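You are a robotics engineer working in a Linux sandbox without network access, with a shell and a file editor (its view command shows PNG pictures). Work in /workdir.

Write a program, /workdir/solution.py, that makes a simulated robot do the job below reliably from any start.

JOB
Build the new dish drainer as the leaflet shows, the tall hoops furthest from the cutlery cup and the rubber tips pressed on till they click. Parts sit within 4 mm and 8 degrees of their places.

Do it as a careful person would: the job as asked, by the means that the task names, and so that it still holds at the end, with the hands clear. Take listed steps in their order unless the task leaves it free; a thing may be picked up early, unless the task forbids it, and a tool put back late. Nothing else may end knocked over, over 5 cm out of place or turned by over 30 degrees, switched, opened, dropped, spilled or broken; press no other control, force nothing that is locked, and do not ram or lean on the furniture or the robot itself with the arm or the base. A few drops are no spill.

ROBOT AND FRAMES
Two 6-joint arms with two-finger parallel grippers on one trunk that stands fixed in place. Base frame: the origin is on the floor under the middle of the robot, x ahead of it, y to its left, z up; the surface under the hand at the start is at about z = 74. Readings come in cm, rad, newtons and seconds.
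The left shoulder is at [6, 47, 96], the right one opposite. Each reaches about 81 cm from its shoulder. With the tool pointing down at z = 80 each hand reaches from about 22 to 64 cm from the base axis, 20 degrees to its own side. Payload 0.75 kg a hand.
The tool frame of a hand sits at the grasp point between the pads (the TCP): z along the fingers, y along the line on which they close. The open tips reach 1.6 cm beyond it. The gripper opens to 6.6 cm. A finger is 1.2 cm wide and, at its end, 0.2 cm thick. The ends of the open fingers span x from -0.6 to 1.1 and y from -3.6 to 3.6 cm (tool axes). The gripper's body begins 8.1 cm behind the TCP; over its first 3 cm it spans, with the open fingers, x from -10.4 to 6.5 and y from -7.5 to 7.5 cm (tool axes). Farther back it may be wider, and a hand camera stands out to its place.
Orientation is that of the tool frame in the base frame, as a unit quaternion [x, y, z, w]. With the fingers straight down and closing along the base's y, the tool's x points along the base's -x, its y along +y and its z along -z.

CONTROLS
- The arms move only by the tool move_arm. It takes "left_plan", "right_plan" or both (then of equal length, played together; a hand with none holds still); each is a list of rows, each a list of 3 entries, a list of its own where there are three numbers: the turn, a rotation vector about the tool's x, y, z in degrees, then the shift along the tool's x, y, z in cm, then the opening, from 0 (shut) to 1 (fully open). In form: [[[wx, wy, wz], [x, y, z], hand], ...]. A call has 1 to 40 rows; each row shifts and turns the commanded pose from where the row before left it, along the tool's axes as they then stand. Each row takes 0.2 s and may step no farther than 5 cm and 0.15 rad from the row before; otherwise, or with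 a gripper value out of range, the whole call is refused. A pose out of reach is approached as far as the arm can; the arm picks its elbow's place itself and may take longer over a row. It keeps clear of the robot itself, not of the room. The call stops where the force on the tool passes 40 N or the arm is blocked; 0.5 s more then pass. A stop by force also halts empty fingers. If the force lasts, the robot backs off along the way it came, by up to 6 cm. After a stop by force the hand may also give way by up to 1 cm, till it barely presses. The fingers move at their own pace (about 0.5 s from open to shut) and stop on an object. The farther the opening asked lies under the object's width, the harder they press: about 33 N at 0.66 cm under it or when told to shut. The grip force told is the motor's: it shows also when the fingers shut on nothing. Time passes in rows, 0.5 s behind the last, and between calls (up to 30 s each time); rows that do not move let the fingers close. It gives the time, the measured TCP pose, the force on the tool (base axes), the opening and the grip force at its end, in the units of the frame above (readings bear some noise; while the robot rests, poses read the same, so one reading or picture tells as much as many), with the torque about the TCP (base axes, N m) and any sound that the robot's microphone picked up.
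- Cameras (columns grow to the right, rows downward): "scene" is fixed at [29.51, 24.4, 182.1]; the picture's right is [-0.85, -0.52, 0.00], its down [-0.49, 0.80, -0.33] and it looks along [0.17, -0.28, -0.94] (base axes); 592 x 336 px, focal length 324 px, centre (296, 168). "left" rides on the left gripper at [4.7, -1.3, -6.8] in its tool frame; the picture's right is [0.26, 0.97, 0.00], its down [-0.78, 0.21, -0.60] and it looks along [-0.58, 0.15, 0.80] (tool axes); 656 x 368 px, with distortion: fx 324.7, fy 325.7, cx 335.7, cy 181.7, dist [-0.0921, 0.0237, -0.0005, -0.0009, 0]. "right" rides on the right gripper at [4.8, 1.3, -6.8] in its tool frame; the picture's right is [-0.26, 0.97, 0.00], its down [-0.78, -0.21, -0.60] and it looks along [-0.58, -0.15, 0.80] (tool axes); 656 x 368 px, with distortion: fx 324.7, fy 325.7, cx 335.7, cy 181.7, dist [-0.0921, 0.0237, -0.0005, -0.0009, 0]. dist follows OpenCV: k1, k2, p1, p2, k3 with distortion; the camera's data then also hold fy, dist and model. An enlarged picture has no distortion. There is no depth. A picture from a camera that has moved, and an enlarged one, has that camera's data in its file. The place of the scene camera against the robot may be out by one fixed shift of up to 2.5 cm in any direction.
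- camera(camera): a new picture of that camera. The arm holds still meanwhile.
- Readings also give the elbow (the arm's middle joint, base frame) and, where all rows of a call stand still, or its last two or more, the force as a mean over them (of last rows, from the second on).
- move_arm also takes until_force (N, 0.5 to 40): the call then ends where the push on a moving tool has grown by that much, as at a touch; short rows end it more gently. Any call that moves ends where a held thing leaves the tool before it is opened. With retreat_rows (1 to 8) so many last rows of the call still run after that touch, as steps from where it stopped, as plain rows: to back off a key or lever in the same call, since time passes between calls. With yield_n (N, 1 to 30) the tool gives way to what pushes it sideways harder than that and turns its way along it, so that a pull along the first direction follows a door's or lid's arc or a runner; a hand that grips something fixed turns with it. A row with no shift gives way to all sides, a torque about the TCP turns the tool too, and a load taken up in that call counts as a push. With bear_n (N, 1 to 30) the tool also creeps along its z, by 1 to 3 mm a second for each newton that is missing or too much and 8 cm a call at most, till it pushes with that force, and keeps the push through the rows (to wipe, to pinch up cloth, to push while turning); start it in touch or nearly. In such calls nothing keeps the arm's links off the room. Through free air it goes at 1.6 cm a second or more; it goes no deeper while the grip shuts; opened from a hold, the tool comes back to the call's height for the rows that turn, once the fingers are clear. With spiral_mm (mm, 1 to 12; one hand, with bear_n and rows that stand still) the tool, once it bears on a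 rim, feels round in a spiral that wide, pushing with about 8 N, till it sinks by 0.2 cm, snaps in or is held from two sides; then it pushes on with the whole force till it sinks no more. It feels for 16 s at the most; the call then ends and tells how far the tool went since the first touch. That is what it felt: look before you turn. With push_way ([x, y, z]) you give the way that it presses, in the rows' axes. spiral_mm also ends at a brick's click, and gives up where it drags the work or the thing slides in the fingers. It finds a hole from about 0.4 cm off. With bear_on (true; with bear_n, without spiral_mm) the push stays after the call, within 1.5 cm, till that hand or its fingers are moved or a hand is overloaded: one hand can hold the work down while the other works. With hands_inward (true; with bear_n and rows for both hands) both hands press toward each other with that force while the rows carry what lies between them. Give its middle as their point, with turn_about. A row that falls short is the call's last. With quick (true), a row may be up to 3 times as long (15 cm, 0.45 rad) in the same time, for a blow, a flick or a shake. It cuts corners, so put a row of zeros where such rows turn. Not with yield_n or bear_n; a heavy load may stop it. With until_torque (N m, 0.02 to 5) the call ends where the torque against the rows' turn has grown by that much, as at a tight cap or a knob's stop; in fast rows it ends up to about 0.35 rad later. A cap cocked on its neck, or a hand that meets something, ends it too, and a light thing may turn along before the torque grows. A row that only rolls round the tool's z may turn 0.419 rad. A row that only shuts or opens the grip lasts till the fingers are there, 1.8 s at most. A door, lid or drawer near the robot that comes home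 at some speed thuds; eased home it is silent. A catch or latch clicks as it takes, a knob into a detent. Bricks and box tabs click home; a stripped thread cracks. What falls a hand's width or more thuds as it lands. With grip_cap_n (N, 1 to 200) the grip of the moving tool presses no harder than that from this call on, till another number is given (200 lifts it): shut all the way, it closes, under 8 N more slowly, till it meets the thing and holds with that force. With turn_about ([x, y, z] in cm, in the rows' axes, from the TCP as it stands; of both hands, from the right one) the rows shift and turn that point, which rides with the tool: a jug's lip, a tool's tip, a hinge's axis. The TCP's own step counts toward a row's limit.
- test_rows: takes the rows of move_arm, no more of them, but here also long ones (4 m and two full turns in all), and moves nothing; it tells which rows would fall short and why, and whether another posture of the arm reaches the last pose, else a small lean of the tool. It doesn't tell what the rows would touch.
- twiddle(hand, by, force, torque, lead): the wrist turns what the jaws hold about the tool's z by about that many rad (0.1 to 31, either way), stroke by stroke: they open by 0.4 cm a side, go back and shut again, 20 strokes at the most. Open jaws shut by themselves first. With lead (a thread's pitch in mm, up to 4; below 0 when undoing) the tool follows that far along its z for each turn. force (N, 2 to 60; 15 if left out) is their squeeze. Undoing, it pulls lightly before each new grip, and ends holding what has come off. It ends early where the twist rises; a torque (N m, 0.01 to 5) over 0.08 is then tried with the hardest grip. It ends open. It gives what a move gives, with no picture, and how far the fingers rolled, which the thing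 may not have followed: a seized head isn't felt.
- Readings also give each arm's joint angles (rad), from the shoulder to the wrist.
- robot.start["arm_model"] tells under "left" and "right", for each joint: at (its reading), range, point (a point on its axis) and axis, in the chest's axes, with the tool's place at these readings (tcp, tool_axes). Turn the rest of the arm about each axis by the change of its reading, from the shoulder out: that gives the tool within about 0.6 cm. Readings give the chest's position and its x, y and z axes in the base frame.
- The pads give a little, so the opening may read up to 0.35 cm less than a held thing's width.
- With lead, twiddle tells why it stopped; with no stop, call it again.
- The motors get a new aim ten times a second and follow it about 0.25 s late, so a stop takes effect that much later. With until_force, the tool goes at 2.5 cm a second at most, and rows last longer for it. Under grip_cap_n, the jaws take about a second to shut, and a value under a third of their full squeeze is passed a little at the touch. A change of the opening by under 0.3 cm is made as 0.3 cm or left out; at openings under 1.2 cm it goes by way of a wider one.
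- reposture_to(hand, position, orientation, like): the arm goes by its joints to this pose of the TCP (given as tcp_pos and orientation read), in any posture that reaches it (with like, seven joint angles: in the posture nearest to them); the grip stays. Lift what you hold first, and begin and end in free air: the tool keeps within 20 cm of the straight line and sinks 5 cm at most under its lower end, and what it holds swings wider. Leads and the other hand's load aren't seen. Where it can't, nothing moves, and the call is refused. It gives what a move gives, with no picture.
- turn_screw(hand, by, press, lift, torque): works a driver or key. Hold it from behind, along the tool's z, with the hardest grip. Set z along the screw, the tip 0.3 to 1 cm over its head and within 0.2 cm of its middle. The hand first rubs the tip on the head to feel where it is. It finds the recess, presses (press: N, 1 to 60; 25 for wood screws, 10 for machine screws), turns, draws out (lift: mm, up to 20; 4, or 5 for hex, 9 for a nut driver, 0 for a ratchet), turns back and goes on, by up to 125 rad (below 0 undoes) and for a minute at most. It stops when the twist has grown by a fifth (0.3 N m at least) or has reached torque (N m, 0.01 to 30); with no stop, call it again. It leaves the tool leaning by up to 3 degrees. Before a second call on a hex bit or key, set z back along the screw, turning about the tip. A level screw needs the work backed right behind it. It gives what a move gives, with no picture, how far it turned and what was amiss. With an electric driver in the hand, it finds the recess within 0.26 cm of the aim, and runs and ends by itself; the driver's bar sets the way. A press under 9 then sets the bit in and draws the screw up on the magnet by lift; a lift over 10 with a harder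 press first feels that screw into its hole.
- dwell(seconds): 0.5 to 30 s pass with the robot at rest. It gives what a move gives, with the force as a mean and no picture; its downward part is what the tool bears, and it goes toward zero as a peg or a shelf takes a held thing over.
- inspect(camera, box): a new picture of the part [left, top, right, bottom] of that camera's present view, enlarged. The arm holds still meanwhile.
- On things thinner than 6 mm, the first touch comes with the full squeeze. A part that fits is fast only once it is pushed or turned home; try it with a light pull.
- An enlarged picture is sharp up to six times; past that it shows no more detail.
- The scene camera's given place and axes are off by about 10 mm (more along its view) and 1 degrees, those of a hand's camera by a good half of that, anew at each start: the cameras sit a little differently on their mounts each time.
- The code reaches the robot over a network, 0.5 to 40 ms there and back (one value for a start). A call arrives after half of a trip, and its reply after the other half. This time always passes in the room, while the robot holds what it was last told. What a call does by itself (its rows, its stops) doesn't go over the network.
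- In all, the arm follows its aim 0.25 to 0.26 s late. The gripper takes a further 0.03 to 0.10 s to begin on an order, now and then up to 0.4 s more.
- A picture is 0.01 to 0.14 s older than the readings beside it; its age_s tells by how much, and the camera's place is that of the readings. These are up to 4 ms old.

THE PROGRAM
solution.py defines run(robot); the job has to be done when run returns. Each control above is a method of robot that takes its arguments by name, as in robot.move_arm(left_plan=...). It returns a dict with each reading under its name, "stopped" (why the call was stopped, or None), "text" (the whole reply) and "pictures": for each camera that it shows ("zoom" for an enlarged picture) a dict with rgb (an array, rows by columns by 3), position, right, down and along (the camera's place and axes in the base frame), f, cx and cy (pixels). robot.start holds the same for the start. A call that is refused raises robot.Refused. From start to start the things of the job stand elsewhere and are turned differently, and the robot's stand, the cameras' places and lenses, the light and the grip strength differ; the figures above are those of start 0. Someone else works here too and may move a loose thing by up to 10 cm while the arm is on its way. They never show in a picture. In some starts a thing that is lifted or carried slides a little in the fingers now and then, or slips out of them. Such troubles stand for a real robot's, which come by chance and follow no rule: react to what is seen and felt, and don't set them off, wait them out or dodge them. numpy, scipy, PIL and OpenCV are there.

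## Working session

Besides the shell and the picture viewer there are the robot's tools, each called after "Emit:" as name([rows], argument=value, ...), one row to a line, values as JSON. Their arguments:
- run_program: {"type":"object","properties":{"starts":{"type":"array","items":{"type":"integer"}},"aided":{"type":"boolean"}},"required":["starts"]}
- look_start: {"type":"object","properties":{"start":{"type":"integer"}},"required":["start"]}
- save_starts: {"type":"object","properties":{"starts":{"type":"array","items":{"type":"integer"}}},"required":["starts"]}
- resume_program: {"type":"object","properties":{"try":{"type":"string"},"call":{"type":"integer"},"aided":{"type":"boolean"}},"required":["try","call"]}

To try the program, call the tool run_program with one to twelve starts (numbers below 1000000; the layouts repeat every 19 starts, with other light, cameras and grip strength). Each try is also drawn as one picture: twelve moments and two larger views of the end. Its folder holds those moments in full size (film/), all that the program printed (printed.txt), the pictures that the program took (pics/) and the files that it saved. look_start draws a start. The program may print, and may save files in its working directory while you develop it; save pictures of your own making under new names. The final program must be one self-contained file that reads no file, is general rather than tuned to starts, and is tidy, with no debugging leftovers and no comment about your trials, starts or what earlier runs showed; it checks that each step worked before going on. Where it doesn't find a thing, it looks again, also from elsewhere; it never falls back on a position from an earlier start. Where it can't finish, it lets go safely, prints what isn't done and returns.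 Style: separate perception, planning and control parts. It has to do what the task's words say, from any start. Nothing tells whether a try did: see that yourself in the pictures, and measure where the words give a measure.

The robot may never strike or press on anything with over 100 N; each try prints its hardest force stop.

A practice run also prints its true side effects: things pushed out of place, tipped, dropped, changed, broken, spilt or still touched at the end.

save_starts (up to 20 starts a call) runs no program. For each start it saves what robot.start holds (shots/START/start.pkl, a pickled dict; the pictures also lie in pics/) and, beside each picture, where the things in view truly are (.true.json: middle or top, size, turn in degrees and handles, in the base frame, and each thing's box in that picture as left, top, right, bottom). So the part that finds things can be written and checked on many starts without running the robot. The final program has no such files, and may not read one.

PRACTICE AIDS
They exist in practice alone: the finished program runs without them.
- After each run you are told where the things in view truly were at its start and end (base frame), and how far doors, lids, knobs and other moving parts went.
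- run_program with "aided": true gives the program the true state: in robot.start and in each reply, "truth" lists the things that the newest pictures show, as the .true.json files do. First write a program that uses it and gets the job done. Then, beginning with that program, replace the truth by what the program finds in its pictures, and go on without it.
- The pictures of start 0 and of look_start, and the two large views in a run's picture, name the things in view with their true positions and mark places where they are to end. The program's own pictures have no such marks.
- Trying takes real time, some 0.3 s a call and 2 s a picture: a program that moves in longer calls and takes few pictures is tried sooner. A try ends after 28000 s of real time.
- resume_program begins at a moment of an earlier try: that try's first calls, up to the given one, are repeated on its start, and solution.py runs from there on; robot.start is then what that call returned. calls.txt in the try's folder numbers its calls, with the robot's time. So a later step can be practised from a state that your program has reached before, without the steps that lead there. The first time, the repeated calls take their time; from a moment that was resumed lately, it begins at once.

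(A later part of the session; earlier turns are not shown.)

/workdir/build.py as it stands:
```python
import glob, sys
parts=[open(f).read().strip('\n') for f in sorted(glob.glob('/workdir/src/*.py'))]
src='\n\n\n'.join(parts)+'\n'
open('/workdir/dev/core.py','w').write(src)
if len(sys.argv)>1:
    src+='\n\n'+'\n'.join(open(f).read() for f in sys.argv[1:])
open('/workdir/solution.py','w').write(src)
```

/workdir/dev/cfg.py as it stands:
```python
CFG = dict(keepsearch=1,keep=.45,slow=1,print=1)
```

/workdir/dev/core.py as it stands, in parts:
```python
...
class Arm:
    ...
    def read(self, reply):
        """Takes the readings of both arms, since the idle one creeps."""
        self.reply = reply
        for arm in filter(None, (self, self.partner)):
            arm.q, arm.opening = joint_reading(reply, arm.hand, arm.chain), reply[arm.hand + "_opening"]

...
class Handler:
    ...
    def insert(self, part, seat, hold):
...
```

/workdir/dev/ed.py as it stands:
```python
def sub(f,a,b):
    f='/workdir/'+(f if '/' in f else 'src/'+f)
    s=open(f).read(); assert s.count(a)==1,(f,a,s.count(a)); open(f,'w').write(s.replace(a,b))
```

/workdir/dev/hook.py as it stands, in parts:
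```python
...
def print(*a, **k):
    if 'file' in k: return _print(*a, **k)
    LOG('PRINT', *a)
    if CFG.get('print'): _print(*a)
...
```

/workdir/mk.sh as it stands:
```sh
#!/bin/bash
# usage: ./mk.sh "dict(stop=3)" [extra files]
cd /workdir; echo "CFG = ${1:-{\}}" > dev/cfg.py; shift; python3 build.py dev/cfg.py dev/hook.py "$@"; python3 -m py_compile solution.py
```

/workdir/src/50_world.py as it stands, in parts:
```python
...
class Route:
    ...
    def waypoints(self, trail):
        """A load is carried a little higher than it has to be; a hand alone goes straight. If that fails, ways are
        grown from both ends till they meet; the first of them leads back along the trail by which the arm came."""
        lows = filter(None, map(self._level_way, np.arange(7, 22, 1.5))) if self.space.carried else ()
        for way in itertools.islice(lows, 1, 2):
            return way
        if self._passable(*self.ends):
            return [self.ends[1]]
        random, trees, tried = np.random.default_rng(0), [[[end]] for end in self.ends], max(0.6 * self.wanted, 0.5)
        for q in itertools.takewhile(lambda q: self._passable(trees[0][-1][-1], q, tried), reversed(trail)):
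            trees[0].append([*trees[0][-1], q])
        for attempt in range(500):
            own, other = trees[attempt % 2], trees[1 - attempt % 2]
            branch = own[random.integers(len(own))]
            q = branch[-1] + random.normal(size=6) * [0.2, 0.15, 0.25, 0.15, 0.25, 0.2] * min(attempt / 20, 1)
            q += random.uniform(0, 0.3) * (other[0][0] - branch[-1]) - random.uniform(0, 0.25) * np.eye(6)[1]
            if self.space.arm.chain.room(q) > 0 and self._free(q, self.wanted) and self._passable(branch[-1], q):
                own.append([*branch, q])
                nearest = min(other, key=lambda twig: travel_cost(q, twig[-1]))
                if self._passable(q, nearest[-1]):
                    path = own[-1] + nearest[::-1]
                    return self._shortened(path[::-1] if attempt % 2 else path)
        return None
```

```bash
cd /workdir && python3 - <<'EOF'
import sys
sys.path.insert(0,'dev')
from ed import sub
sub('src/50_world.py','''        lows = filter(None, map(self._level_way, np.arange(7, 22, 1.5))) if self.space.carried else ()
        for way in itertools.islice(lows, 1, 2):
            return way
''','''        levels = filter(None, map(self._level_way, np.arange(7, 22, 1.5))) if self.space.carried else ()
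        if lowest := list(itertools.islice(levels, 2)):
            return lowest[-1]
''')
EOF
python3 - <<'EOF'
import glob,re,collections
C=collections.Counter(); n=0
for f in sorted(glob.glob('/workdir/runs/0*_start*/log.txt')):
    r=int(f.split('/')[-2][:3])
    if r not in (31,36,38,42,44,49,50,51,56,61,64,66): continue
    t=open(f).read(); n+=1
    P=[l.split('PRINT')[1].strip() for l in t.splitlines() if 'PRINT' in l]
    ok=any('is built' in p for p in P)
    d=[p for p in P if 'left the tool' in p or 'has lost' in p or 'is gone' in p or 'slipped' in p]
    if d: print(f.split('/')[-2],ok,len(d),[x[18:60] for x in d[:2]], re.findall(r'> recover (\w+ ?\w*)\[',t)[:3])
    if r>=42:
        for p in set(P): C[re.sub(r'stopped in row.*','',p)[:70]]+=1
print(n)
for p,c in C.most_common(45): print(c,p)
EOF
```

```text
036_start74 False 1 ['the right hand has lost what it held.'] ['tall hoop', 'tall hoop', 'low hoop']
042_start119 True 1 ['the left arm stopped: stopped in row 8 (le'] ['low hoop']
049_start167 True 2 ['the left arm was stopped: stopped in row 5', 'the right arm was stopped: stopped in row '] ['tall hoop', 'low hoop', 'post']
050_start154 True 1 ['the left arm was stopped: stopped in row 1'] ['low hoop', 'low hoop', 'low hoop']
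050_start162 True 1 ['the left arm was stopped: stopped in row 5'] ['low hoop', 'cup']
056_start522 False 1 ['the right arm was stopped: stopped in row '] ['tall hoop', 'tip', 'tip']
061_start176 True 1 ['the left arm was stopped: stopped in row 8'] ['tall hoop', 'tall hoop', 'tall hoop']
061_start178 False 1 ['the left arm was stopped: stopped in row 3'] ['tall hoop', 'tall hoop', 'tall hoop']
064_start205 False 1 ['the left arm was stopped: stopped in row 5'] ['tall hoop', 'tall hoop', 'tall hoop']
96
64 The drainer is built.
15 Looking again, as the low hoop has slid in the fingers.
11 Looking again, as the tall hoop did not go in.
11 Looking again, as the tip is not where it was.
9 Looking again, as the low hoop did not go in.
6 Looking again, as the divider did not go in.
6 Looking again, as the tall hoop has slid in the fingers.
6 Looking again, as the left arm was stopped: 
5 Looking again, as the post did not go in.
4 Looking again, as the tip did not go in.
3 Looking again, as the right arm was stopped: 
3 Looking again, as the deck cannot be reached.
2 The cup does not sit right.
2 Gave up: the sponge dish would not go in. Not put in: sponge dish (1),
2 Looking again, as the cup is not where it was.
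2 Looking again, as the right arm finds no way aside.
2 Looking again, as no way was found to bring the sponge dish to its pla
1 Looking again, as the left arm stopped: 
1 The low hoop does not sit right.
1 Looking again, as no way was found to bring the tip to its place.
1 WAY tip [40.82 -24.53 74.36 h-5 l0.3] -> [40.83 -24.40 74.38 h-5 l0.5]
1 WAY tip [40.78 -30.02 74.39 h16 l0.3] -> [40.81 -29.95 74.33 h16 l0.9]
1 WAY tip [40.37 8.52 75.69 h165 l176.6] -> [40.38 8.56 75.58 h165 l178.
1 Gave up: the tip would not go in. Not put in: tip (1), sponge dish (1)
1 Looking again, as the fingers did not get round the post.
1 Looking again, as the sponge dish has slid in the fingers.
1 WAY tip [38.41 -24.03 74.33 h-81 l0.1] -> [38.41 -24.01 74.31 h-0 l0.2
1 Looking again, as no place was found to lay the sponge dish down.
1 WAY tip [38.38 -29.52 74.30 h-8 l0.2] -> [38.37 -29.49 74.37 h-8 l0.6]
1 WAY tip [32.82 6.74 73.95 h26 l0.3] -> [32.78 6.76 73.88 h26 l0.3] 1.1
1 WAY tip [33.09 -3.58 74.01 h103 l3.1] -> [33.05 -3.60 74.00 h0 l0.3] 1
1 WAY tip [32.91 -27.91 74.36 h174 l0.1] -> [32.94 -27.99 74.37 h0 l0.6]
1 Gave up: the left arm finds no way aside. Not put in: handle (2), tall
1 Looking again, as the left arm cannot go straight there.
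1 Looking again, as the handle has slid in the fingers.
1 Gave up: one mishap followed another. Not put in: tip (2), sponge dish
1 Looking again, as not found: tip.
1 Looking again, as the fingers did not close on the tall hoop.
1 WAY tip [38.54 -29.20 74.33 h-74 l0.1] -> [38.54 -29.26 74.40 h-0 l0.1
1 Looking again, as not found: tall hoop.
1 Looking again, as the tall hoop is not where it was.
1 Looking again, as the left arm finds no way aside.
1 WAY tip [38.61 -23.69 74.36 h58 l0.2] -> [38.65 -23.75 74.43 h58 l0.2]
1 WAY tip [38.73 -18.23 74.34 h-138 l0.3] -> [38.76 -18.21 74.39 h-138 l
1 Gave up: one mishap followed another. Not put in: tall hoop (1)
```

```bash
cd /workdir && ./mk.sh "dict(keepsearch=1,keep=.45,slow=1,print=1)" && rm -rf src_bak_067 && cp -r src src_bak_067
```

```text
(no output)
```

Emit:
run_program(starts=[193,194,195,198,200,201,202,203])

```text
start 193: the program ran to its end; ended at 2312 s after 1130 calls; force stops 0; side effects: none; picture: runs/067_start193/film.png
truly, at the start (base frame, cm): drainer deck middle [43.8, -4.5, 75.5], turned -95.0 degrees; tall plate hoop middle [46.8, 39.5, 79.3], turned -90.0 degrees; tall plate hoop middle [31.4, 30.9, 79.3], turned -90.0 degrees; tall plate hoop middle [46.8, 30.9, 79.3], turned -90.0 degrees; tall plate hoop middle [31.4, 39.5, 79.3], turned -90.0 degrees; low saucer hoop middle [46.8, 35.2, 77.6], turned -90.0 degrees; low saucer hoop middle [31.4, 26.6, 77.6], turned -90.0 degrees; low saucer hoop middle [46.8, 26.6, 77.6], turned -90.0 degrees; low saucer hoop middle [31.4, 35.2, 77.6], turned -90.0 degrees; beech drainer handle middle [46.8, 22.3, 77.4], turned -90.0 degrees; beech drainer handle middle [31.4, 22.3, 77.4], turned -90.0 degrees; beech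 glass post middle [52.1, -28.8, 80.4], turned -90.0 degrees; beech glass post middle [52.1, -34.3, 80.4], turned -90.0 degrees; black cutlery cup middle [39.8, -30.8, 78.4], turned -90.0 degrees; teal cutlery divider middle [45.3, -42.8, 79.3], turned -90.0 degrees; black sponge dish middle [36.3, -42.8, 75.7], turned -90.0 degrees
truly, at the end (base frame, cm): drainer deck middle [43.8, -4.5, 75.5], turned -95.0 degrees; tall plate hoop middle [40.2, 0.2, 80.3], turned 85.0 degrees; tall plate hoop middle [40.8, 8.0, 80.3], turned 85.0 degrees; tall plate hoop middle [40.4, 3.1, 80.3], turned -95.0 degrees; tall plate hoop middle [40.6, 5.6, 80.3], turned 86.0 degrees; low saucer hoop middle [39.4, -9.9, 78.6], turned 85.0 degrees; low saucer hoop middle [40.0, -2.1, 78.6], turned 86.0 degrees; low saucer hoop middle [39.6, -7.3, 78.6], turned -94.0 degrees; low saucer hoop middle [39.8, -4.7, 78.6], turned 85.0 degrees; beech drainer handle middle [42.6, -20.4, 78.4], turned -95.0 degrees; beech drainer handle middle [45.1, 11.4, 78.4], turned 85.0 degrees; beech glass post middle [52.9, 5.8, 81.4], turned 56.0 degrees; beech glass post middle [52.3, -1.7, 81.4], turned -170.0 degrees; beech glass post middle [51.7, -9.2, 81.4], turned -77.0 degrees; black cutlery cup middle [38.5, -15.1, 79.4], turned 85.0 degrees; teal cutlery divider middle [38.5, -15.2, 80.7], turned 85.0 degrees
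The drainer is built.

start 194: the program ran to its end; ended at 2173 s after 1104 calls; force stops 0; side effects: none; picture: runs/067_start194/film.png
truly, at the start (base frame, cm): drainer deck middle [47.7, 0.1, 75.5], turned -93.0 degrees; tall plate hoop middle [51.8, 44.7, 79.3], turned -92.0 degrees; tall plate hoop middle [36.2, 36.6, 79.3], turned -92.0 degrees; tall plate hoop middle [51.6, 36.2, 79.3], turned -92.0 degrees; tall plate hoop middle [36.4, 45.2, 79.3], turned -92.0 degrees; low saucer hoop middle [51.7, 40.4, 77.6], turned -92.0 degrees; low saucer hoop middle [36.0, 32.3, 77.6], turned -92.0 degrees; low saucer hoop middle [51.4, 31.9, 77.6], turned -92.0 degrees; low saucer hoop middle [36.3, 40.9, 77.6], turned -92.0 degrees; beech drainer handle middle [51.3, 27.6, 77.4], turned -92.0 degrees; beech drainer handle middle [35.9, 28.0, 77.4], turned -92.0 degrees; beech glass post middle [57.1, -23.8, 80.4], turned -90.0 degrees; beech glass post middle [57.1, -29.3, 80.4], turned -90.0 degrees; beech glass post middle [57.1, -34.8, 80.4], turned -90.0 degrees; black cutlery cup middle [44.8, -25.8, 78.4], turned -90.0 degrees; teal cutlery divider middle [50.3, -37.8, 79.3], turned -90.0 degrees
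truly, at the end (base frame, cm): drainer deck middle [47.8, 0.1, 75.5], turned -93.0 degrees; tall plate hoop middle [44.0, 4.7, 80.3], turned 87.0 degrees; tall plate hoop middle [44.3, 12.8, 80.3], turned -93.0 degrees; tall plate hoop middle [44.1, 7.6, 80.3], turned -93.0 degrees; tall plate hoop middle [44.2, 9.9, 80.3], turned 87.0 degrees; low saucer hoop middle [43.5, -5.4, 78.6], turned -93.0 degrees; low saucer hoop middle [43.9, 2.2, 78.6], turned 87.0 degrees; low saucer hoop middle [43.7, -3.0, 78.6], turned 87.0 degrees; low saucer hoop middle [43.7, -0.2, 78.6], turned 87.0 degrees; beech drainer handle middle [47.1, -15.9, 78.4], turned 87.0 degrees; beech drainer handle middle [48.5, 16.1, 78.4], turned 87.0 degrees; beech glass post middle [56.2, 3.2, 81.4], turned 10.0 degrees; beech glass post middle [55.8, -4.3, 81.4], turned -75.0 degrees; beech glass post middle [56.5, 10.7, 81.4], turned -107.0 degrees; black cutlery cup middle [42.8, -10.8, 79.4], turned 87.0 degrees; teal cutlery divider middle [42.8, -10.7, 80.7], turned 87.0 degrees
The drainer is built.

start 195: the program ran to its end; ended at 2094 s after 1109 calls; force stops 0; side effects: none; picture: runs/067_start195/film.png
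truly, at the start (base frame, cm): drainer deck middle [40.9, -3.0, 75.5], turned -91.0 degrees; tall plate hoop middle [50.0, 40.0, 79.3], turned -90.0 degrees; tall plate hoop middle [34.6, 31.3, 79.3], turned -90.0 degrees; tall plate hoop middle [50.0, 31.4, 79.3], turned -90.0 degrees; tall plate hoop middle [34.6, 39.9, 79.3], turned -90.0 degrees; low saucer hoop middle [50.0, 35.7, 77.6], turned -90.0 degrees; low saucer hoop middle [34.7, 27.0, 77.6], turned -90.0 degrees; low saucer hoop middle [50.1, 27.1, 77.6], turned -90.0 degrees; low saucer hoop middle [34.6, 35.6, 77.6], turned -90.0 degrees; beech drainer handle middle [50.1, 22.8, 77.4], turned -90.0 degrees; beech drainer handle middle [34.7, 22.7, 77.4], turned -90.0 degrees; beech glass post middle [52.2, -28.9, 80.4], turned -93.0 degrees; beech glass post middle [51.9, -34.4, 80.4], turned -93.0 degrees; beech glass post middle [51.7, -39.9, 80.4], turned -93.0 degrees; black cutlery cup middle [39.8, -30.3, 78.4], turned -93.0 degrees; teal cutlery divider middle [44.7, -42.5, 79.3], turned -93.0 degrees
truly, at the end (base frame, cm): drainer deck middle [40.9, -3.0, 75.5], turned -91.0 degrees; tall plate hoop middle [37.1, 4.4, 80.3], turned 89.0 degrees; tall plate hoop middle [37.1, 7.0, 80.3], turned 89.0 degrees; tall plate hoop middle [37.0, 1.8, 80.3], turned 89.0 degrees; tall plate hoop middle [37.2, 9.6, 80.3], turned -91.0 degrees; low saucer hoop middle [36.8, -6.0, 78.6], turned 89.0 degrees; low saucer hoop middle [36.9, -3.4, 78.6], turned 89.0 degrees; low saucer hoop middle [36.8, -8.7, 78.6], turned -91.0 degrees; low saucer hoop middle [37.0, -0.8, 78.6], turned 89.0 degrees; beech drainer handle middle [40.6, -19.0, 78.4], turned 89.0 degrees; beech drainer handle middle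 [41.2, 13.0, 78.4], turned -91.0 degrees; beech glass post middle [49.0, -7.2, 81.4], turned -72.0 degrees; beech glass post middle [49.3, 7.8, 81.4], turned -149.0 degrees; beech glass post middle [49.2, 0.3, 81.4], turned 176.0 degrees; black cutlery cup middle [36.2, -13.9, 79.4], turned 89.0 degrees; teal cutlery divider middle [36.2, -13.9, 80.7], turned 89.0 degrees
The drainer is built.

start 198: the program ran to its end; ended at 2447 s after 1232 calls; force stops 0; side effects: none; picture: runs/067_start198/film.png
truly, at the start (base frame, cm): drainer deck middle [48.2, -3.5, 75.5], turned -91.0 degrees; tall plate hoop middle [51.3, 37.9, 79.3], turned -90.0 degrees; tall plate hoop middle [35.9, 29.3, 79.3], turned -90.0 degrees; tall plate hoop middle [51.3, 29.3, 79.3], turned -90.0 degrees; tall plate hoop middle [35.9, 37.9, 79.3], turned -90.0 degrees; low saucer hoop middle [51.3, 33.6, 77.6], turned -90.0 degrees; low saucer hoop middle [35.9, 25.0, 77.6], turned -90.0 degrees; low saucer hoop middle [51.3, 25.0, 77.6], turned -90.0 degrees; low saucer hoop middle [35.9, 33.6, 77.6], turned -90.0 degrees; beech drainer handle middle [51.3, 20.7, 77.4], turned -90.0 degrees; beech drainer handle middle [35.9, 20.7, 77.4], turned -90.0 degrees; beech glass post middle [57.8, -27.4, 80.4], turned -86.0 degrees; beech glass post middle [58.2, -32.9, 80.4], turned -86.0 degrees; beech glass post middle [58.7, -38.4, 80.4], turned -86.0 degrees; black cutlery cup middle [45.7, -30.3, 78.4], turned -86.0 degrees; teal cutlery divider middle [52.1, -41.9, 79.3], turned -86.0 degrees
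truly, at the end (base frame, cm): drainer deck middle [48.1, -3.6, 75.5], turned -92.0 degrees; tall plate hoop middle [44.3, 1.5, 80.3], turned 88.0 degrees; tall plate hoop middle [44.4, 8.8, 80.3], turned 88.0 degrees; tall plate hoop middle [44.3, 3.6, 80.3], turned -92.0 degrees; tall plate hoop middle [44.4, 6.4, 80.3], turned -92.0 degrees; low saucer hoop middle [43.9, -9.2, 78.6], turned -91.0 degrees; low saucer hoop middle [44.1, -4.1, 78.6], turned 88.0 degrees; low saucer hoop middle [44.0, -6.5, 78.6], turned -92.0 degrees; low saucer hoop middle [44.2, -1.5, 78.6], turned 88.0 degrees; beech drainer handle middle [47.6, -19.6, 78.4], turned 88.0 degrees; beech drainer handle middle [48.6, 12.3, 78.4], turned 88.0 degrees; beech glass post middle [56.4, -0.3, 81.4], turned 40.0 degrees; beech glass post middle [56.2, -7.8, 81.4], turned -62.0 degrees; beech glass post middle [56.6, 7.2, 81.4], turned -77.0 degrees; black cutlery cup middle [43.3, -14.4, 79.4], turned 88.0 degrees; teal cutlery divider middle [43.3, -14.4, 80.7], turned -92.0 degrees
Looking again, as the left arm was stopped: stopped in row 5 (left hand): the held thing left the tool; the commanded pose is now the measured one.
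Looking again, as the cup is not where it was.
The drainer is built.

start 200: the program ran to its end; ended at 2325 s after 1129 calls; force stops 0; side effects: none; picture: runs/067_start200/film.png
truly, at the start (base frame, cm): drainer deck middle [41.9, -4.9, 75.5], turned -92.0 degrees; tall plate hoop middle [49.8, 39.1, 79.3], turned -93.0 degrees; tall plate hoop middle [34.1, 31.2, 79.3], turned -93.0 degrees; tall plate hoop middle [49.5, 30.5, 79.3], turned -93.0 degrees; tall plate hoop middle [34.5, 39.8, 79.3], turned -93.0 degrees; low saucer hoop middle [49.7, 34.8, 77.6], turned -93.0 degrees; low saucer hoop middle [33.9, 26.9, 77.6], turned -93.0 degrees; low saucer hoop middle [49.3, 26.2, 77.6], turned -93.0 degrees; low saucer hoop middle [34.3, 35.5, 77.6], turned -93.0 degrees; beech drainer handle middle [49.1, 21.9, 77.4], turned -93.0 degrees; beech drainer handle middle [33.7, 22.6, 77.4], turned -93.0 degrees; beech glass post middle [52.1, -28.8, 80.4], turned -90.0 degrees; beech glass post middle [52.1, -34.3, 80.4], turned -90.0 degrees; beech glass post middle [52.1, -39.8, 80.4], turned -90.0 degrees; black cutlery cup middle [39.8, -30.8, 78.4], turned -90.0 degrees; teal cutlery divider middle [45.3, -42.8, 79.3], turned -90.0 degrees
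truly, at the end (base frame, cm): drainer deck middle [41.9, -4.9, 75.5], turned -92.0 degrees; tall plate hoop middle [38.1, -0.3, 80.3], turned 88.0 degrees; tall plate hoop middle [38.4, 7.5, 80.3], turned -92.0 degrees; tall plate hoop middle [38.1, 2.6, 80.3], turned -92.0 degrees; tall plate hoop middle [38.3, 5.1, 80.3], turned -92.0 degrees; low saucer hoop middle [37.8, -10.4, 78.6], turned 88.0 degrees; low saucer hoop middle [38.0, -2.7, 78.6], turned 88.0 degrees; low saucer hoop middle [37.8, -7.8, 78.6], turned -92.0 degrees; low saucer hoop middle [37.9, -5.2, 78.6], turned 88.0 degrees; beech drainer handle middle [41.4, -20.9, 78.4], turned -92.0 degrees; beech drainer handle middle [42.5, 11.1, 78.4], turned -92.0 degrees; beech glass post middle [50.3, -1.7, 81.4], turned 41.0 degrees; beech glass post middle [50.0, -9.2, 81.4], turned 163.0 degrees; beech glass post middle [50.5, 5.9, 81.4], turned -137.0 degrees; black cutlery cup middle [37.1, -15.7, 79.4], turned -92.0 degrees; teal cutlery divider middle [37.1, -15.8, 80.7], turned 88.0 degrees
The drainer is built.

start 201: the program ran to its end; ended at 2306 s after 1153 calls; force stops 0; side effects: none; picture: runs/067_start201/film.png
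truly, at the start (base frame, cm): drainer deck middle [52.3, 0.6, 75.5], turned -87.0 degrees; tall plate hoop middle [55.4, 41.3, 79.3], turned -89.0 degrees; tall plate hoop middle [40.1, 32.5, 79.3], turned -89.0 degrees; tall plate hoop middle [55.5, 32.7, 79.3], turned -89.0 degrees; tall plate hoop middle [40.0, 41.1, 79.3], turned -89.0 degrees; low saucer hoop middle [55.5, 37.0, 77.6], turned -89.0 degrees; low saucer hoop middle [40.2, 28.2, 77.6], turned -89.0 degrees; low saucer hoop middle [55.6, 28.4, 77.6], turned -89.0 degrees; low saucer hoop middle [40.1, 36.8, 77.6], turned -89.0 degrees; beech drainer handle middle [55.6, 24.1, 77.4], turned -89.0 degrees; beech drainer handle middle [40.2, 23.9, 77.4], turned -89.0 degrees; beech glass post middle [60.7, -23.5, 80.4], turned -90.0 degrees; beech glass post middle [60.7, -29.0, 80.4], turned -90.0 degrees; beech glass post middle [60.7, -34.5, 80.4], turned -90.0 degrees; black cutlery cup middle [48.4, -25.5, 78.4], turned -90.0 degrees; teal cutlery divider middle [53.9, -37.5, 79.3], turned -90.0 degrees
truly, at the end (base frame, cm): drainer deck middle [52.3, 0.6, 75.5], turned -88.0 degrees; tall plate hoop middle [48.0, 7.7, 80.3], turned -88.0 degrees; tall plate hoop middle [47.9, 10.3, 80.3], turned 92.0 degrees; tall plate hoop middle [48.0, 5.1, 80.3], turned -88.0 degrees; tall plate hoop middle [47.8, 12.9, 80.3], turned -88.0 degrees; low saucer hoop middle [48.5, -5.3, 78.6], turned 92.0 degrees; low saucer hoop middle [48.3, -0.1, 78.6], turned 92.0 degrees; low saucer hoop middle [48.4, -2.7, 78.6], turned -88.0 degrees; low saucer hoop middle [48.2, 2.5, 78.6], turned 92.0 degrees; beech drainer handle middle [52.9, -15.4, 78.4], turned 92.0 degrees; beech drainer handle middle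 [51.6, 16.6, 78.4], turned 92.0 degrees; beech glass post middle [60.0, 11.9, 81.4], turned 64.0 degrees; beech glass post middle [60.6, -3.0, 81.4], turned -25.0 degrees; beech glass post middle [60.4, 4.5, 81.4], turned -13.0 degrees; black cutlery cup middle [48.3, -10.6, 79.4], turned 92.0 degrees; teal cutlery divider middle [48.2, -10.6, 80.7], turned 92.0 degrees
Looking again, as the low hoop did not go in.
The drainer is built.

start 202: the program ran to its end; ended at 2269 s after 1138 calls; force stops 0; side effects: none; picture: runs/067_start202/film.png
truly, at the start (base frame, cm): drainer deck middle [47.0, -4.0, 75.5], turned -91.0 degrees; tall plate hoop middle [52.1, 39.4, 79.3], turned -95.0 degrees; tall plate hoop middle [36.0, 32.2, 79.3], turned -95.0 degrees; tall plate hoop middle [51.3, 30.8, 79.3], turned -95.0 degrees; tall plate hoop middle [36.8, 40.8, 79.3], turned -95.0 degrees; low saucer hoop middle [51.7, 35.1, 77.6], turned -95.0 degrees; low saucer hoop middle [35.6, 28.0, 77.6], turned -95.0 degrees; low saucer hoop middle [50.9, 26.6, 77.6], turned -95.0 degrees; low saucer hoop middle [36.4, 36.5, 77.6], turned -95.0 degrees; beech drainer handle middle [50.5, 22.3, 77.4], turned -95.0 degrees; beech drainer handle middle [35.2, 23.7, 77.4], turned -95.0 degrees; beech glass post middle [59.1, -29.7, 80.4], turned -95.0 degrees; beech glass post middle [58.7, -35.2, 80.4], turned -95.0 degrees; beech glass post middle [58.2, -40.6, 80.4], turned -95.0 degrees; black cutlery cup middle [46.7, -30.7, 78.4], turned -95.0 degrees; teal cutlery divider middle [51.2, -43.1, 79.3], turned -95.0 degrees
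truly, at the end (base frame, cm): drainer deck middle [46.9, -4.0, 75.5], turned -91.0 degrees; tall plate hoop middle [43.1, 0.8, 80.3], turned -91.0 degrees; tall plate hoop middle [43.2, 8.5, 80.3], turned -91.0 degrees; tall plate hoop middle [43.1, 3.1, 80.3], turned -91.0 degrees; tall plate hoop middle [43.1, 6.0, 80.3], turned 89.0 degrees; low saucer hoop middle [42.8, -9.6, 78.6], turned 89.0 degrees; low saucer hoop middle [43.0, -1.8, 78.6], turned 89.0 degrees; low saucer hoop middle [42.9, -7.1, 78.6], turned -91.0 degrees; low saucer hoop middle [43.0, -4.4, 78.6], turned 89.0 degrees; beech drainer handle middle [46.6, -20.0, 78.4], turned -91.0 degrees; beech drainer handle middle [47.3, 12.0, 78.4], turned 89.0 degrees; beech glass post middle [55.0, -8.1, 81.4], turned -62.0 degrees; beech glass post middle [55.4, 6.8, 81.4], turned -150.0 degrees; beech glass post middle [55.2, -0.7, 81.4], turned -152.0 degrees; black cutlery cup middle [42.3, -14.9, 79.4], turned -91.0 degrees; teal cutlery divider middle [42.3, -14.9, 80.7], turned 89.0 degrees
Looking again, as the divider did not go in.
The drainer is built.

start 203: the program ran to its end; ended at 2354 s after 1196 calls; force stops 0; side effects: none; picture: runs/067_start203/film.png
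truly, at the start (base frame, cm): drainer deck middle [48.4, 1.8, 75.5], turned -89.0 degrees; tall plate hoop middle [52.3, 44.5, 79.3], turned -89.0 degrees; tall plate hoop middle [37.1, 35.6, 79.3], turned -89.0 degrees; tall plate hoop middle [52.5, 35.9, 79.3], turned -89.0 degrees; tall plate hoop middle [37.0, 44.2, 79.3], turned -89.0 degrees; low saucer hoop middle [52.4, 40.2, 77.6], turned -89.0 degrees; low saucer hoop middle [37.2, 31.3, 77.6], turned -89.0 degrees; low saucer hoop middle [52.6, 31.6, 77.6], turned -89.0 degrees; low saucer hoop middle [37.0, 39.9, 77.6], turned -89.0 degrees; beech drainer handle middle [52.7, 27.3, 77.4], turned -89.0 degrees; beech drainer handle middle [37.3, 27.0, 77.4], turned -89.0 degrees; beech glass post middle [57.0, -23.8, 80.4], turned -94.0 degrees; beech glass post middle [56.6, -29.3, 80.4], turned -94.0 degrees; beech glass post middle [56.3, -34.8, 80.4], turned -94.0 degrees; black cutlery cup middle [44.6, -25.0, 78.4], turned -94.0 degrees; teal cutlery divider middle [49.3, -37.3, 79.3], turned -94.0 degrees
truly, at the end (base frame, cm): drainer deck middle [48.4, 1.8, 75.5], turned -89.0 degrees; tall plate hoop middle [44.3, 8.8, 80.3], turned 91.0 degrees; tall plate hoop middle [44.2, 11.7, 80.3], turned -89.0 degrees; tall plate hoop middle [44.3, 6.2, 80.3], turned -89.0 degrees; tall plate hoop middle [44.1, 14.0, 80.3], turned 91.0 degrees; low saucer hoop middle [44.4, -1.3, 78.6], turned 91.0 degrees; low saucer hoop middle [44.4, 1.1, 78.6], turned 91.0 degrees; low saucer hoop middle [44.5, -3.9, 78.6], turned -89.0 degrees; low saucer hoop middle [44.3, 3.7, 78.6], turned -89.0 degrees; beech drainer handle middle [48.7, -14.2, 78.4], turned 91.0 degrees; beech drainer handle middle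 [48.1, 17.8, 78.4], turned 91.0 degrees; beech glass post middle [56.7, -2.0, 81.4], turned -89.0 degrees; beech glass post middle [56.4, 13.0, 81.4], turned -119.0 degrees; beech glass post middle [56.5, 5.5, 81.4], turned -156.0 degrees; black cutlery cup middle [44.1, -9.3, 79.4], turned 91.0 degrees; teal cutlery divider middle [44.1, -9.3, 80.7], turned 91.0 degrees
Looking again, as the low hoop has slid in the fingers.
The drainer is built.
```

```bash
cd /workdir; grep -n "PRINT\|> recover\|find_anew\|  find " runs/067_start198/log.txt | tail -9 | cut -c1-150
```

```text
154: 380  804  > recover tall hoop[51.88 38.35 88.83 h-180 l0.6] False
155: 381  806   > find_anew tall hoop[51.87 38.38 88.82 h-180 l0.6]
159: 398  843     find tall hoop 1 of 1 [50.91 48.68 74.77 h52 l86.6] 029_find
458:1083 2137  PRINT Looking again, as the cup is not where it was.
459:1083 2137  > recover cup[46.21 -29.92 74.38 h-175 l0.8] True
460:1083 2137   > find_anew cup[46.21 -29.92 74.38 h-175 l0.8]
464:1097 2168     find cup 1 of 1 [44.88 -36.82 74.37 h-171 l0.4] 
465:1097 2168     find divider 1 of 1 [52.64 -41.41 74.42 h-83 l0.6] 
539:1228 2441  PRINT The drainer is built.
```

Emit:
run_program(starts=[204,206,207,208,209,248,243,235])

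```text
start 204: the program ran to its end; ended at 2735 s after 1320 calls; force stops 0; side effects: none; picture: runs/068_start204/film.png
truly, at the start (base frame, cm): drainer deck middle [53.6, -3.8, 75.5], turned -83.0 degrees; tall plate hoop middle [59.8, 38.1, 79.3], turned -89.0 degrees; tall plate hoop middle [44.6, 29.2, 79.3], turned -89.0 degrees; tall plate hoop middle [60.0, 29.5, 79.3], turned -89.0 degrees; tall plate hoop middle [44.4, 37.7, 79.3], turned -89.0 degrees; low saucer hoop middle [59.9, 33.8, 77.6], turned -89.0 degrees; low saucer hoop middle [44.7, 24.9, 77.6], turned -89.0 degrees; low saucer hoop middle [60.1, 25.2, 77.6], turned -89.0 degrees; low saucer hoop middle [44.5, 33.4, 77.6], turned -89.0 degrees; beech drainer handle middle [60.2, 20.9, 77.4], turned -89.0 degrees; beech drainer handle middle [44.8, 20.6, 77.4], turned -89.0 degrees; beech glass post middle [62.1, -28.8, 80.4], turned -90.0 degrees; beech glass post middle [62.1, -34.3, 80.4], turned -90.0 degrees; beech glass post middle [62.1, -39.8, 80.4], turned -90.0 degrees; black cutlery cup middle [49.8, -30.8, 78.4], turned -90.0 degrees; teal cutlery divider middle [55.3, -42.8, 79.3], turned -90.0 degrees
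truly, at the end (base frame, cm): drainer deck middle [53.5, -3.8, 75.5], turned -83.0 degrees; tall plate hoop middle [48.7, 2.9, 80.3], turned -83.0 degrees; tall plate hoop middle [48.4, 5.3, 80.3], turned 97.0 degrees; tall plate hoop middle [49.0, 0.1, 80.3], turned -83.0 degrees; tall plate hoop middle [48.0, 8.1, 80.3], turned 97.0 degrees; low saucer hoop middle [49.9, -7.4, 78.6], turned 97.0 degrees; low saucer hoop middle [49.6, -4.8, 78.6], turned 97.0 degrees; low saucer hoop middle [50.3, -10.0, 78.6], turned 97.0 degrees; low saucer hoop middle [49.3, -2.3, 78.6], turned 97.0 degrees; beech drainer handle middle [55.5, -19.6, 78.4], turned 97.0 degrees; beech drainer handle middle [51.6, 12.0, 78.4], turned 97.0 degrees; beech glass post middle [61.2, 0.6, 81.4], turned 7.0 degrees; beech glass post middle [62.2, -6.7, 81.4], turned -8.0 degrees; beech glass post middle [60.3, 8.1, 81.4], turned -39.0 degrees; black cutlery cup middle [50.4, -15.4, 79.4], turned -83.0 degrees; teal cutlery divider middle [50.3, -15.3, 80.7], turned 97.0 degrees
Looking again, as the post did not go in.
The drainer is built.

start 206: the program ran to its end; ended at 2442 s after 1199 calls; force stops 0; side effects: none; picture: runs/068_start206/film.png
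truly, at the start (base frame, cm): drainer deck middle [52.2, -9.1, 75.5], turned -96.0 degrees; tall plate hoop middle [58.4, 32.3, 79.3], turned -89.0 degrees; tall plate hoop middle [43.1, 23.5, 79.3], turned -89.0 degrees; tall plate hoop middle [58.5, 23.7, 79.3], turned -89.0 degrees; tall plate hoop middle [43.0, 32.1, 79.3], turned -89.0 degrees; low saucer hoop middle [58.5, 28.0, 77.6], turned -89.0 degrees; low saucer hoop middle [43.2, 19.2, 77.6], turned -89.0 degrees; low saucer hoop middle [58.6, 19.4, 77.6], turned -89.0 degrees; low saucer hoop middle [43.1, 27.8, 77.6], turned -89.0 degrees; beech drainer handle middle [58.6, 15.1, 77.4], turned -89.0 degrees; beech drainer handle middle [43.2, 14.9, 77.4], turned -89.0 degrees; beech glass post middle [64.1, -34.8, 80.4], turned -92.0 degrees; beech glass post middle [63.9, -40.3, 80.4], turned -92.0 degrees; beech glass post middle [63.8, -45.8, 80.4], turned -92.0 degrees; black cutlery cup middle [51.7, -36.5, 78.4], turned -92.0 degrees; teal cutlery divider middle [56.9, -48.6, 79.3], turned -92.0 degrees
truly, at the end (base frame, cm): drainer deck middle [52.2, -9.1, 75.5], turned -96.0 degrees; tall plate hoop middle [49.0, -1.4, 80.3], turned -96.0 degrees; tall plate hoop middle [49.2, 0.9, 80.3], turned -96.0 degrees; tall plate hoop middle [48.7, -4.3, 80.3], turned -96.0 degrees; tall plate hoop middle [49.6, 3.7, 80.3], turned 84.0 degrees; low saucer hoop middle [47.9, -11.8, 78.6], turned 84.0 degrees; low saucer hoop middle [48.2, -9.2, 78.6], turned -96.0 degrees; low saucer hoop middle [47.6, -14.2, 78.6], turned 84.0 degrees; low saucer hoop middle [48.4, -6.6, 78.6], turned 84.0 degrees; beech drainer handle middle [50.5, -25.0, 78.4], turned 84.0 degrees; beech drainer handle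 middle [53.9, 6.6, 78.4], turned -96.0 degrees; beech glass post middle [59.9, -14.0, 81.4], turned -98.0 degrees; beech glass post middle [61.5, 1.0, 81.4], turned -24.0 degrees; beech glass post middle [60.7, -6.6, 81.4], turned -94.0 degrees; black cutlery cup middle [46.6, -19.6, 79.4], turned -96.0 degrees; teal cutlery divider middle [46.6, -19.6, 80.7], turned 84.0 degrees
Looking again, as the tip is not where it was.
The drainer is built.

start 207: the program ran to its end; ended at 2242 s after 1154 calls; force stops 0; side effects: none; picture: runs/068_start207/film.png
truly, at the start (base frame, cm): drainer deck middle [41.4, -8.7, 75.5], turned -93.0 degrees; tall plate hoop middle [49.3, 34.0, 79.3], turned -96.0 degrees; tall plate hoop middle [33.1, 27.2, 79.3], turned -96.0 degrees; tall plate hoop middle [48.4, 25.5, 79.3], turned -96.0 degrees; tall plate hoop middle [34.0, 35.7, 79.3], turned -96.0 degrees; low saucer hoop middle [48.8, 29.7, 77.6], turned -96.0 degrees; low saucer hoop middle [32.6, 22.9, 77.6], turned -96.0 degrees; low saucer hoop middle [47.9, 21.2, 77.6], turned -96.0 degrees; low saucer hoop middle [33.5, 31.5, 77.6], turned -96.0 degrees; beech drainer handle middle [47.4, 16.9, 77.4], turned -96.0 degrees; beech drainer handle middle [32.1, 18.7, 77.4], turned -96.0 degrees; beech glass post middle [51.5, -32.6, 80.4], turned -86.0 degrees; beech glass post middle [51.9, -38.1, 80.4], turned -86.0 degrees; black cutlery cup middle [39.4, -35.4, 78.4], turned -86.0 degrees; teal cutlery divider middle [45.6, -47.0, 79.3], turned -86.0 degrees; black sponge dish middle [36.7, -47.6, 75.7], turned -86.0 degrees
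truly, at the end (base frame, cm): drainer deck middle [41.4, -8.7, 75.5], turned -93.0 degrees; tall plate hoop middle [37.6, -3.8, 80.3], turned 87.0 degrees; tall plate hoop middle [38.0, 4.0, 80.3], turned -93.0 degrees; tall plate hoop middle [37.8, -1.2, 80.3], turned 87.0 degrees; tall plate hoop middle [37.9, 1.4, 80.3], turned 87.0 degrees; low saucer hoop middle [37.1, -14.2, 78.6], turned -93.0 degrees; low saucer hoop middle [37.6, -6.4, 78.6], turned -93.0 degrees; low saucer hoop middle [37.3, -11.6, 78.6], turned -93.0 degrees; low saucer hoop middle [37.4, -9.0, 78.6], turned 87.0 degrees; beech drainer handle middle [40.7, -24.5, 78.4], turned -93.0 degrees; beech drainer handle middle [42.2, 7.3, 78.4], turned 87.0 degrees; beech glass post middle [49.8, -5.5, 81.4], turned -79.0 degrees; beech glass post middle [50.1, 1.9, 81.4], turned -136.0 degrees; beech glass post middle [49.4, -13.1, 81.4], turned -141.0 degrees; black cutlery cup middle [36.4, -19.4, 79.4], turned -93.0 degrees; teal cutlery divider middle [36.5, -19.4, 80.7], turned -93.0 degrees
Looking again, as the tall hoop did not go in.
The drainer is built.

start 208: the program ran to its end; ended at 2198 s after 1214 calls; force stops 0; side effects: none; picture: runs/068_start208/film.png
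truly, at the start (base frame, cm): drainer deck middle [42.6, 0.7, 75.5], turned -84.0 degrees; tall plate hoop middle [49.0, 41.8, 79.3], turned -91.0 degrees; tall plate hoop middle [33.5, 33.6, 79.3], turned -91.0 degrees; tall plate hoop middle [48.8, 33.2, 79.3], turned -91.0 degrees; tall plate hoop middle [33.6, 42.2, 79.3], turned -91.0 degrees; low saucer hoop middle [48.9, 37.5, 77.6], turned -91.0 degrees; low saucer hoop middle [33.4, 29.3, 77.6], turned -91.0 degrees; low saucer hoop middle [48.8, 28.9, 77.6], turned -91.0 degrees; low saucer hoop middle [33.5, 37.9, 77.6], turned -91.0 degrees; beech drainer handle middle [48.7, 24.6, 77.4], turned -91.0 degrees; beech drainer handle middle [33.3, 25.0, 77.4], turned -91.0 degrees; beech glass post middle [52.1, -23.8, 80.4], turned -90.0 degrees; beech glass post middle [52.1, -29.3, 80.4], turned -90.0 degrees; beech glass post middle [52.1, -34.8, 80.4], turned -90.0 degrees; black cutlery cup middle [39.8, -25.8, 78.4], turned -90.0 degrees; teal cutlery divider middle [45.3, -37.8, 79.3], turned -90.0 degrees
truly, at the end (base frame, cm): drainer deck middle [42.6, 0.8, 75.5], turned -84.0 degrees; tall plate hoop middle [38.2, 5.0, 80.3], turned 96.0 degrees; tall plate hoop middle [37.2, 12.7, 80.3], turned -84.0 degrees; tall plate hoop middle [37.8, 7.8, 80.3], turned -84.0 degrees; tall plate hoop middle [37.6, 9.9, 80.3], turned -84.0 degrees; low saucer hoop middle [39.3, -5.3, 78.6], turned 96.0 degrees; low saucer hoop middle [38.4, 2.4, 78.6], turned 96.0 degrees; low saucer hoop middle [39.0, -2.8, 78.6], turned -84.0 degrees; low saucer hoop middle [38.7, -0.2, 78.6], turned -84.0 degrees; beech drainer handle middle [44.4, -15.0, 78.4], turned 96.0 degrees; beech drainer handle middle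 [40.9, 16.7, 78.4], turned -83.0 degrees; beech glass post middle [51.2, -2.3, 81.4], turned -174.0 degrees; beech glass post middle [50.4, 5.2, 81.4], turned 53.0 degrees; beech glass post middle [49.5, 12.7, 81.4], turned -157.0 degrees; black cutlery cup middle [39.4, -10.6, 79.4], turned -84.0 degrees; teal cutlery divider middle [39.5, -10.5, 80.7], turned 96.0 degrees
The sponge dish does not sit right.
The drainer is built.

start 209: the program ran to its end; ended at 2415 s after 1231 calls; force stops 0; side effects: none; picture: runs/068_start209/film.png
truly, at the start (base frame, cm): drainer deck middle [48.1, -9.8, 75.5], turned -87.0 degrees; tall plate hoop middle [53.4, 32.8, 79.3], turned -93.0 degrees; tall plate hoop middle [37.7, 24.9, 79.3], turned -93.0 degrees; tall plate hoop middle [53.1, 24.2, 79.3], turned -93.0 degrees; tall plate hoop middle [38.1, 33.5, 79.3], turned -93.0 degrees; low saucer hoop middle [53.3, 28.5, 77.6], turned -93.0 degrees; low saucer hoop middle [37.5, 20.6, 77.6], turned -93.0 degrees; low saucer hoop middle [52.9, 19.9, 77.6], turned -93.0 degrees; low saucer hoop middle [37.9, 29.2, 77.6], turned -93.0 degrees; beech drainer handle middle [52.7, 15.6, 77.4], turned -93.0 degrees; beech drainer handle middle [37.3, 16.3, 77.4], turned -93.0 degrees; beech glass post middle [57.1, -33.8, 80.4], turned -90.0 degrees; beech glass post middle [57.1, -39.3, 80.4], turned -90.0 degrees; beech glass post middle [57.1, -44.8, 80.4], turned -90.0 degrees; black cutlery cup middle [44.8, -35.8, 78.4], turned -90.0 degrees; black sponge dish middle [41.3, -47.8, 75.7], turned -90.0 degrees
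truly, at the end (base frame, cm): drainer deck middle [48.1, -9.8, 75.5], turned -87.0 degrees; tall plate hoop middle [43.8, -5.4, 80.3], turned -87.0 degrees; tall plate hoop middle [43.4, 2.1, 80.3], turned 93.0 degrees; tall plate hoop middle [43.6, -2.6, 80.3], turned -87.0 degrees; tall plate hoop middle [43.6, -0.4, 80.3], turned 93.0 degrees; low saucer hoop middle [44.5, -15.8, 78.6], turned 93.0 degrees; low saucer hoop middle [44.0, -8.0, 78.6], turned 93.0 degrees; low saucer hoop middle [44.3, -13.2, 78.6], turned 93.0 degrees; low saucer hoop middle [44.2, -10.6, 78.6], turned 93.0 degrees; beech drainer handle middle [49.1, -25.8, 78.4], turned 93.0 degrees; beech drainer handle middle [47.2, 6.1, 78.4], turned 93.0 degrees; beech glass post middle [56.1, -5.9, 81.4], turned -69.0 degrees; beech glass post middle [55.6, 1.6, 81.4], turned 66.0 degrees; beech glass post middle [56.6, -13.3, 81.4], turned -57.0 degrees; black cutlery cup middle [44.2, -21.1, 79.4], turned 94.0 degrees; teal cutlery divider middle [44.2, -21.0, 80.7], turned -86.0 degrees
Looking again, as the low hoop has slid in the fingers.
The drainer is built.

start 248: the program ran to its end; ended at 2725 s after 1280 calls; force stops 0; side effects: none; picture: runs/068_start248/film.png
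truly, at the start (base frame, cm): drainer deck middle [56.7, 0.9, 75.5], turned -87.0 degrees; tall plate hoop middle [62.3, 42.8, 79.3], turned -95.0 degrees; tall plate hoop middle [46.2, 35.6, 79.3], turned -95.0 degrees; tall plate hoop middle [61.6, 34.3, 79.3], turned -95.0 degrees; tall plate hoop middle [47.0, 44.2, 79.3], turned -95.0 degrees; low saucer hoop middle [61.9, 38.6, 77.6], turned -95.0 degrees; low saucer hoop middle [45.8, 31.4, 77.6], turned -95.0 degrees; low saucer hoop middle [61.2, 30.0, 77.6], turned -95.0 degrees; low saucer hoop middle [46.6, 39.9, 77.6], turned -95.0 degrees; beech drainer handle middle [60.8, 25.7, 77.4], turned -95.0 degrees; beech drainer handle middle [45.5, 27.1, 77.4], turned -95.0 degrees; beech glass post middle [64.6, -24.5, 80.4], turned -90.0 degrees; beech glass post middle [64.6, -30.0, 80.4], turned -90.0 degrees; beech glass post middle [64.6, -35.5, 80.4], turned -90.0 degrees; black cutlery cup middle [52.3, -26.4, 78.4], turned -90.0 degrees; teal cutlery divider middle [57.7, -38.5, 79.3], turned -90.0 degrees
truly, at the end (base frame, cm): drainer deck middle [54.2, -0.4, 75.5], turned -91.0 degrees; tall plate hoop middle [50.3, 4.4, 80.3], turned -91.0 degrees; tall plate hoop middle [50.4, 12.2, 80.3], turned 89.0 degrees; tall plate hoop middle [50.3, 6.7, 80.3], turned -91.0 degrees; tall plate hoop middle [50.4, 9.6, 80.3], turned -91.0 degrees; low saucer hoop middle [50.2, -6.2, 78.6], turned 89.0 degrees; low saucer hoop middle [50.3, 1.8, 78.6], turned -91.0 degrees; low saucer hoop middle [50.2, -3.4, 78.6], turned -91.0 degrees; low saucer hoop middle [50.2, -1.0, 78.6], turned 89.0 degrees; beech drainer handle middle [54.0, -16.4, 78.4], turned 89.0 degrees; beech drainer handle middle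 [54.5, 15.6, 78.4], turned 89.0 degrees; beech glass post middle [62.4, -4.4, 81.4], turned -46.0 degrees; beech glass post middle [62.6, 10.5, 81.4], turned -59.0 degrees; beech glass post middle [62.5, 3.0, 81.4], turned -29.0 degrees; black cutlery cup middle [49.6, -11.2, 79.4], turned 89.0 degrees; teal cutlery divider middle [49.6, -11.2, 80.7], turned -90.0 degrees
Looking again, as the left arm cannot go straight there.
The drainer is built.

start 243: the program ran to its end; ended at 2785 s after 1358 calls; force stops 0; side effects: none; picture: runs/068_start243/film.png
truly, at the start (base frame, cm): drainer deck middle [56.6, 1.1, 75.5], turned -91.0 degrees; tall plate hoop middle [61.2, 42.0, 79.3], turned -88.0 degrees; tall plate hoop middle [46.2, 32.8, 79.3], turned -88.0 degrees; tall plate hoop middle [61.6, 33.4, 79.3], turned -88.0 degrees; tall plate hoop middle [45.8, 41.4, 79.3], turned -88.0 degrees; low saucer hoop middle [61.4, 37.7, 77.6], turned -88.0 degrees; low saucer hoop middle [46.3, 28.5, 77.6], turned -88.0 degrees; low saucer hoop middle [61.7, 29.1, 77.6], turned -88.0 degrees; low saucer hoop middle [46.0, 37.1, 77.6], turned -88.0 degrees; beech drainer handle middle [61.9, 24.8, 77.4], turned -88.0 degrees; beech drainer handle middle [46.5, 24.2, 77.4], turned -88.0 degrees; beech glass post middle [69.0, -25.2, 80.4], turned -96.0 degrees; beech glass post middle [68.4, -30.7, 80.4], turned -96.0 degrees; beech glass post middle [67.9, -36.2, 80.4], turned -96.0 degrees; black cutlery cup middle [56.6, -25.9, 78.4], turned -96.0 degrees; teal cutlery divider middle [60.8, -38.4, 79.3], turned -96.0 degrees
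truly, at the end (base frame, cm): drainer deck middle [53.5, 0.1, 75.5], turned -96.0 degrees; tall plate hoop middle [50.4, 7.8, 80.3], turned -96.0 degrees; tall plate hoop middle [50.6, 10.2, 80.3], turned -96.0 degrees; tall plate hoop middle [50.1, 5.0, 80.3], turned -96.0 degrees; tall plate hoop middle [51.0, 13.0, 80.3], turned -96.0 degrees; low saucer hoop middle [49.3, -2.5, 78.6], turned -96.0 degrees; low saucer hoop middle [49.6, 0.1, 78.6], turned -96.0 degrees; low saucer hoop middle [49.0, -5.1, 78.6], turned -96.0 degrees; low saucer hoop middle [49.8, 2.7, 78.6], turned -96.0 degrees; beech drainer handle middle [51.8, -15.8, 78.4], turned 84.0 degrees; beech drainer handle middle [55.3, 16.0, 78.4], turned -96.0 degrees; beech glass post middle [61.3, -4.7, 81.4], turned -21.0 degrees; beech glass post middle [62.9, 10.2, 81.4], turned 14.0 degrees; beech glass post middle [62.1, 2.7, 81.4], turned -34.0 degrees; black cutlery cup middle [47.8, -10.3, 79.4], turned -97.0 degrees; teal cutlery divider middle [47.8, -10.3, 80.7], turned -98.0 degrees
Looking again, as the post did not go in.
Looking again, as the divider did not go in.
The drainer is built.

start 235: the program ran to its end; ended at 2517 s after 1244 calls; force stops 0; side effects: none; picture: runs/068_start235/film.png
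truly, at the start (base frame, cm): drainer deck middle [52.5, 5.1, 75.5], turned -91.0 degrees; tall plate hoop middle [55.8, 50.2, 79.3], turned -88.0 degrees; tall plate hoop middle [40.8, 41.0, 79.3], turned -88.0 degrees; tall plate hoop middle [56.2, 41.6, 79.3], turned -88.0 degrees; tall plate hoop middle [40.5, 49.6, 79.3], turned -88.0 degrees; low saucer hoop middle [56.0, 45.9, 77.6], turned -88.0 degrees; low saucer hoop middle [41.0, 36.7, 77.6], turned -88.0 degrees; low saucer hoop middle [56.4, 37.3, 77.6], turned -88.0 degrees; low saucer hoop middle [40.6, 45.3, 77.6], turned -88.0 degrees; beech drainer handle middle [56.5, 33.0, 77.4], turned -88.0 degrees; beech drainer handle middle [41.1, 32.4, 77.4], turned -88.0 degrees; beech glass post middle [62.7, -19.0, 80.4], turned -92.0 degrees; beech glass post middle [62.5, -24.5, 80.4], turned -92.0 degrees; beech glass post middle [62.4, -29.9, 80.4], turned -92.0 degrees; black cutlery cup middle [50.3, -20.6, 78.4], turned -92.0 degrees; teal cutlery divider middle [55.5, -32.8, 79.3], turned -92.0 degrees
truly, at the end (base frame, cm): drainer deck middle [49.7, 4.3, 75.5], turned -96.0 degrees; tall plate hoop middle [46.6, 11.9, 80.3], turned 84.0 degrees; tall plate hoop middle [46.9, 14.5, 80.3], turned -96.0 degrees; tall plate hoop middle [46.3, 9.1, 80.3], turned 84.0 degrees; tall plate hoop middle [47.1, 16.9, 80.3], turned -96.0 degrees; low saucer hoop middle [45.4, 1.6, 78.6], turned 84.0 degrees; low saucer hoop middle [45.7, 4.2, 78.6], turned 84.0 degrees; low saucer hoop middle [45.2, -1.0, 78.6], turned -96.0 degrees; low saucer hoop middle [46.0, 6.8, 78.6], turned -96.0 degrees; beech drainer handle middle [48.1, -11.7, 78.4], turned 84.0 degrees; beech drainer handle middle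 [51.5, 20.2, 78.4], turned 84.0 degrees; beech glass post middle [59.1, 14.3, 81.4], turned 37.0 degrees; beech glass post middle [57.5, -0.6, 81.4], turned -9.0 degrees; beech glass post middle [58.3, 6.9, 81.4], turned -42.0 degrees; black cutlery cup middle [44.1, -6.2, 79.4], turned -97.0 degrees; teal cutlery divider middle [44.0, -6.1, 80.7], turned 84.0 degrees
The drainer is built.
```

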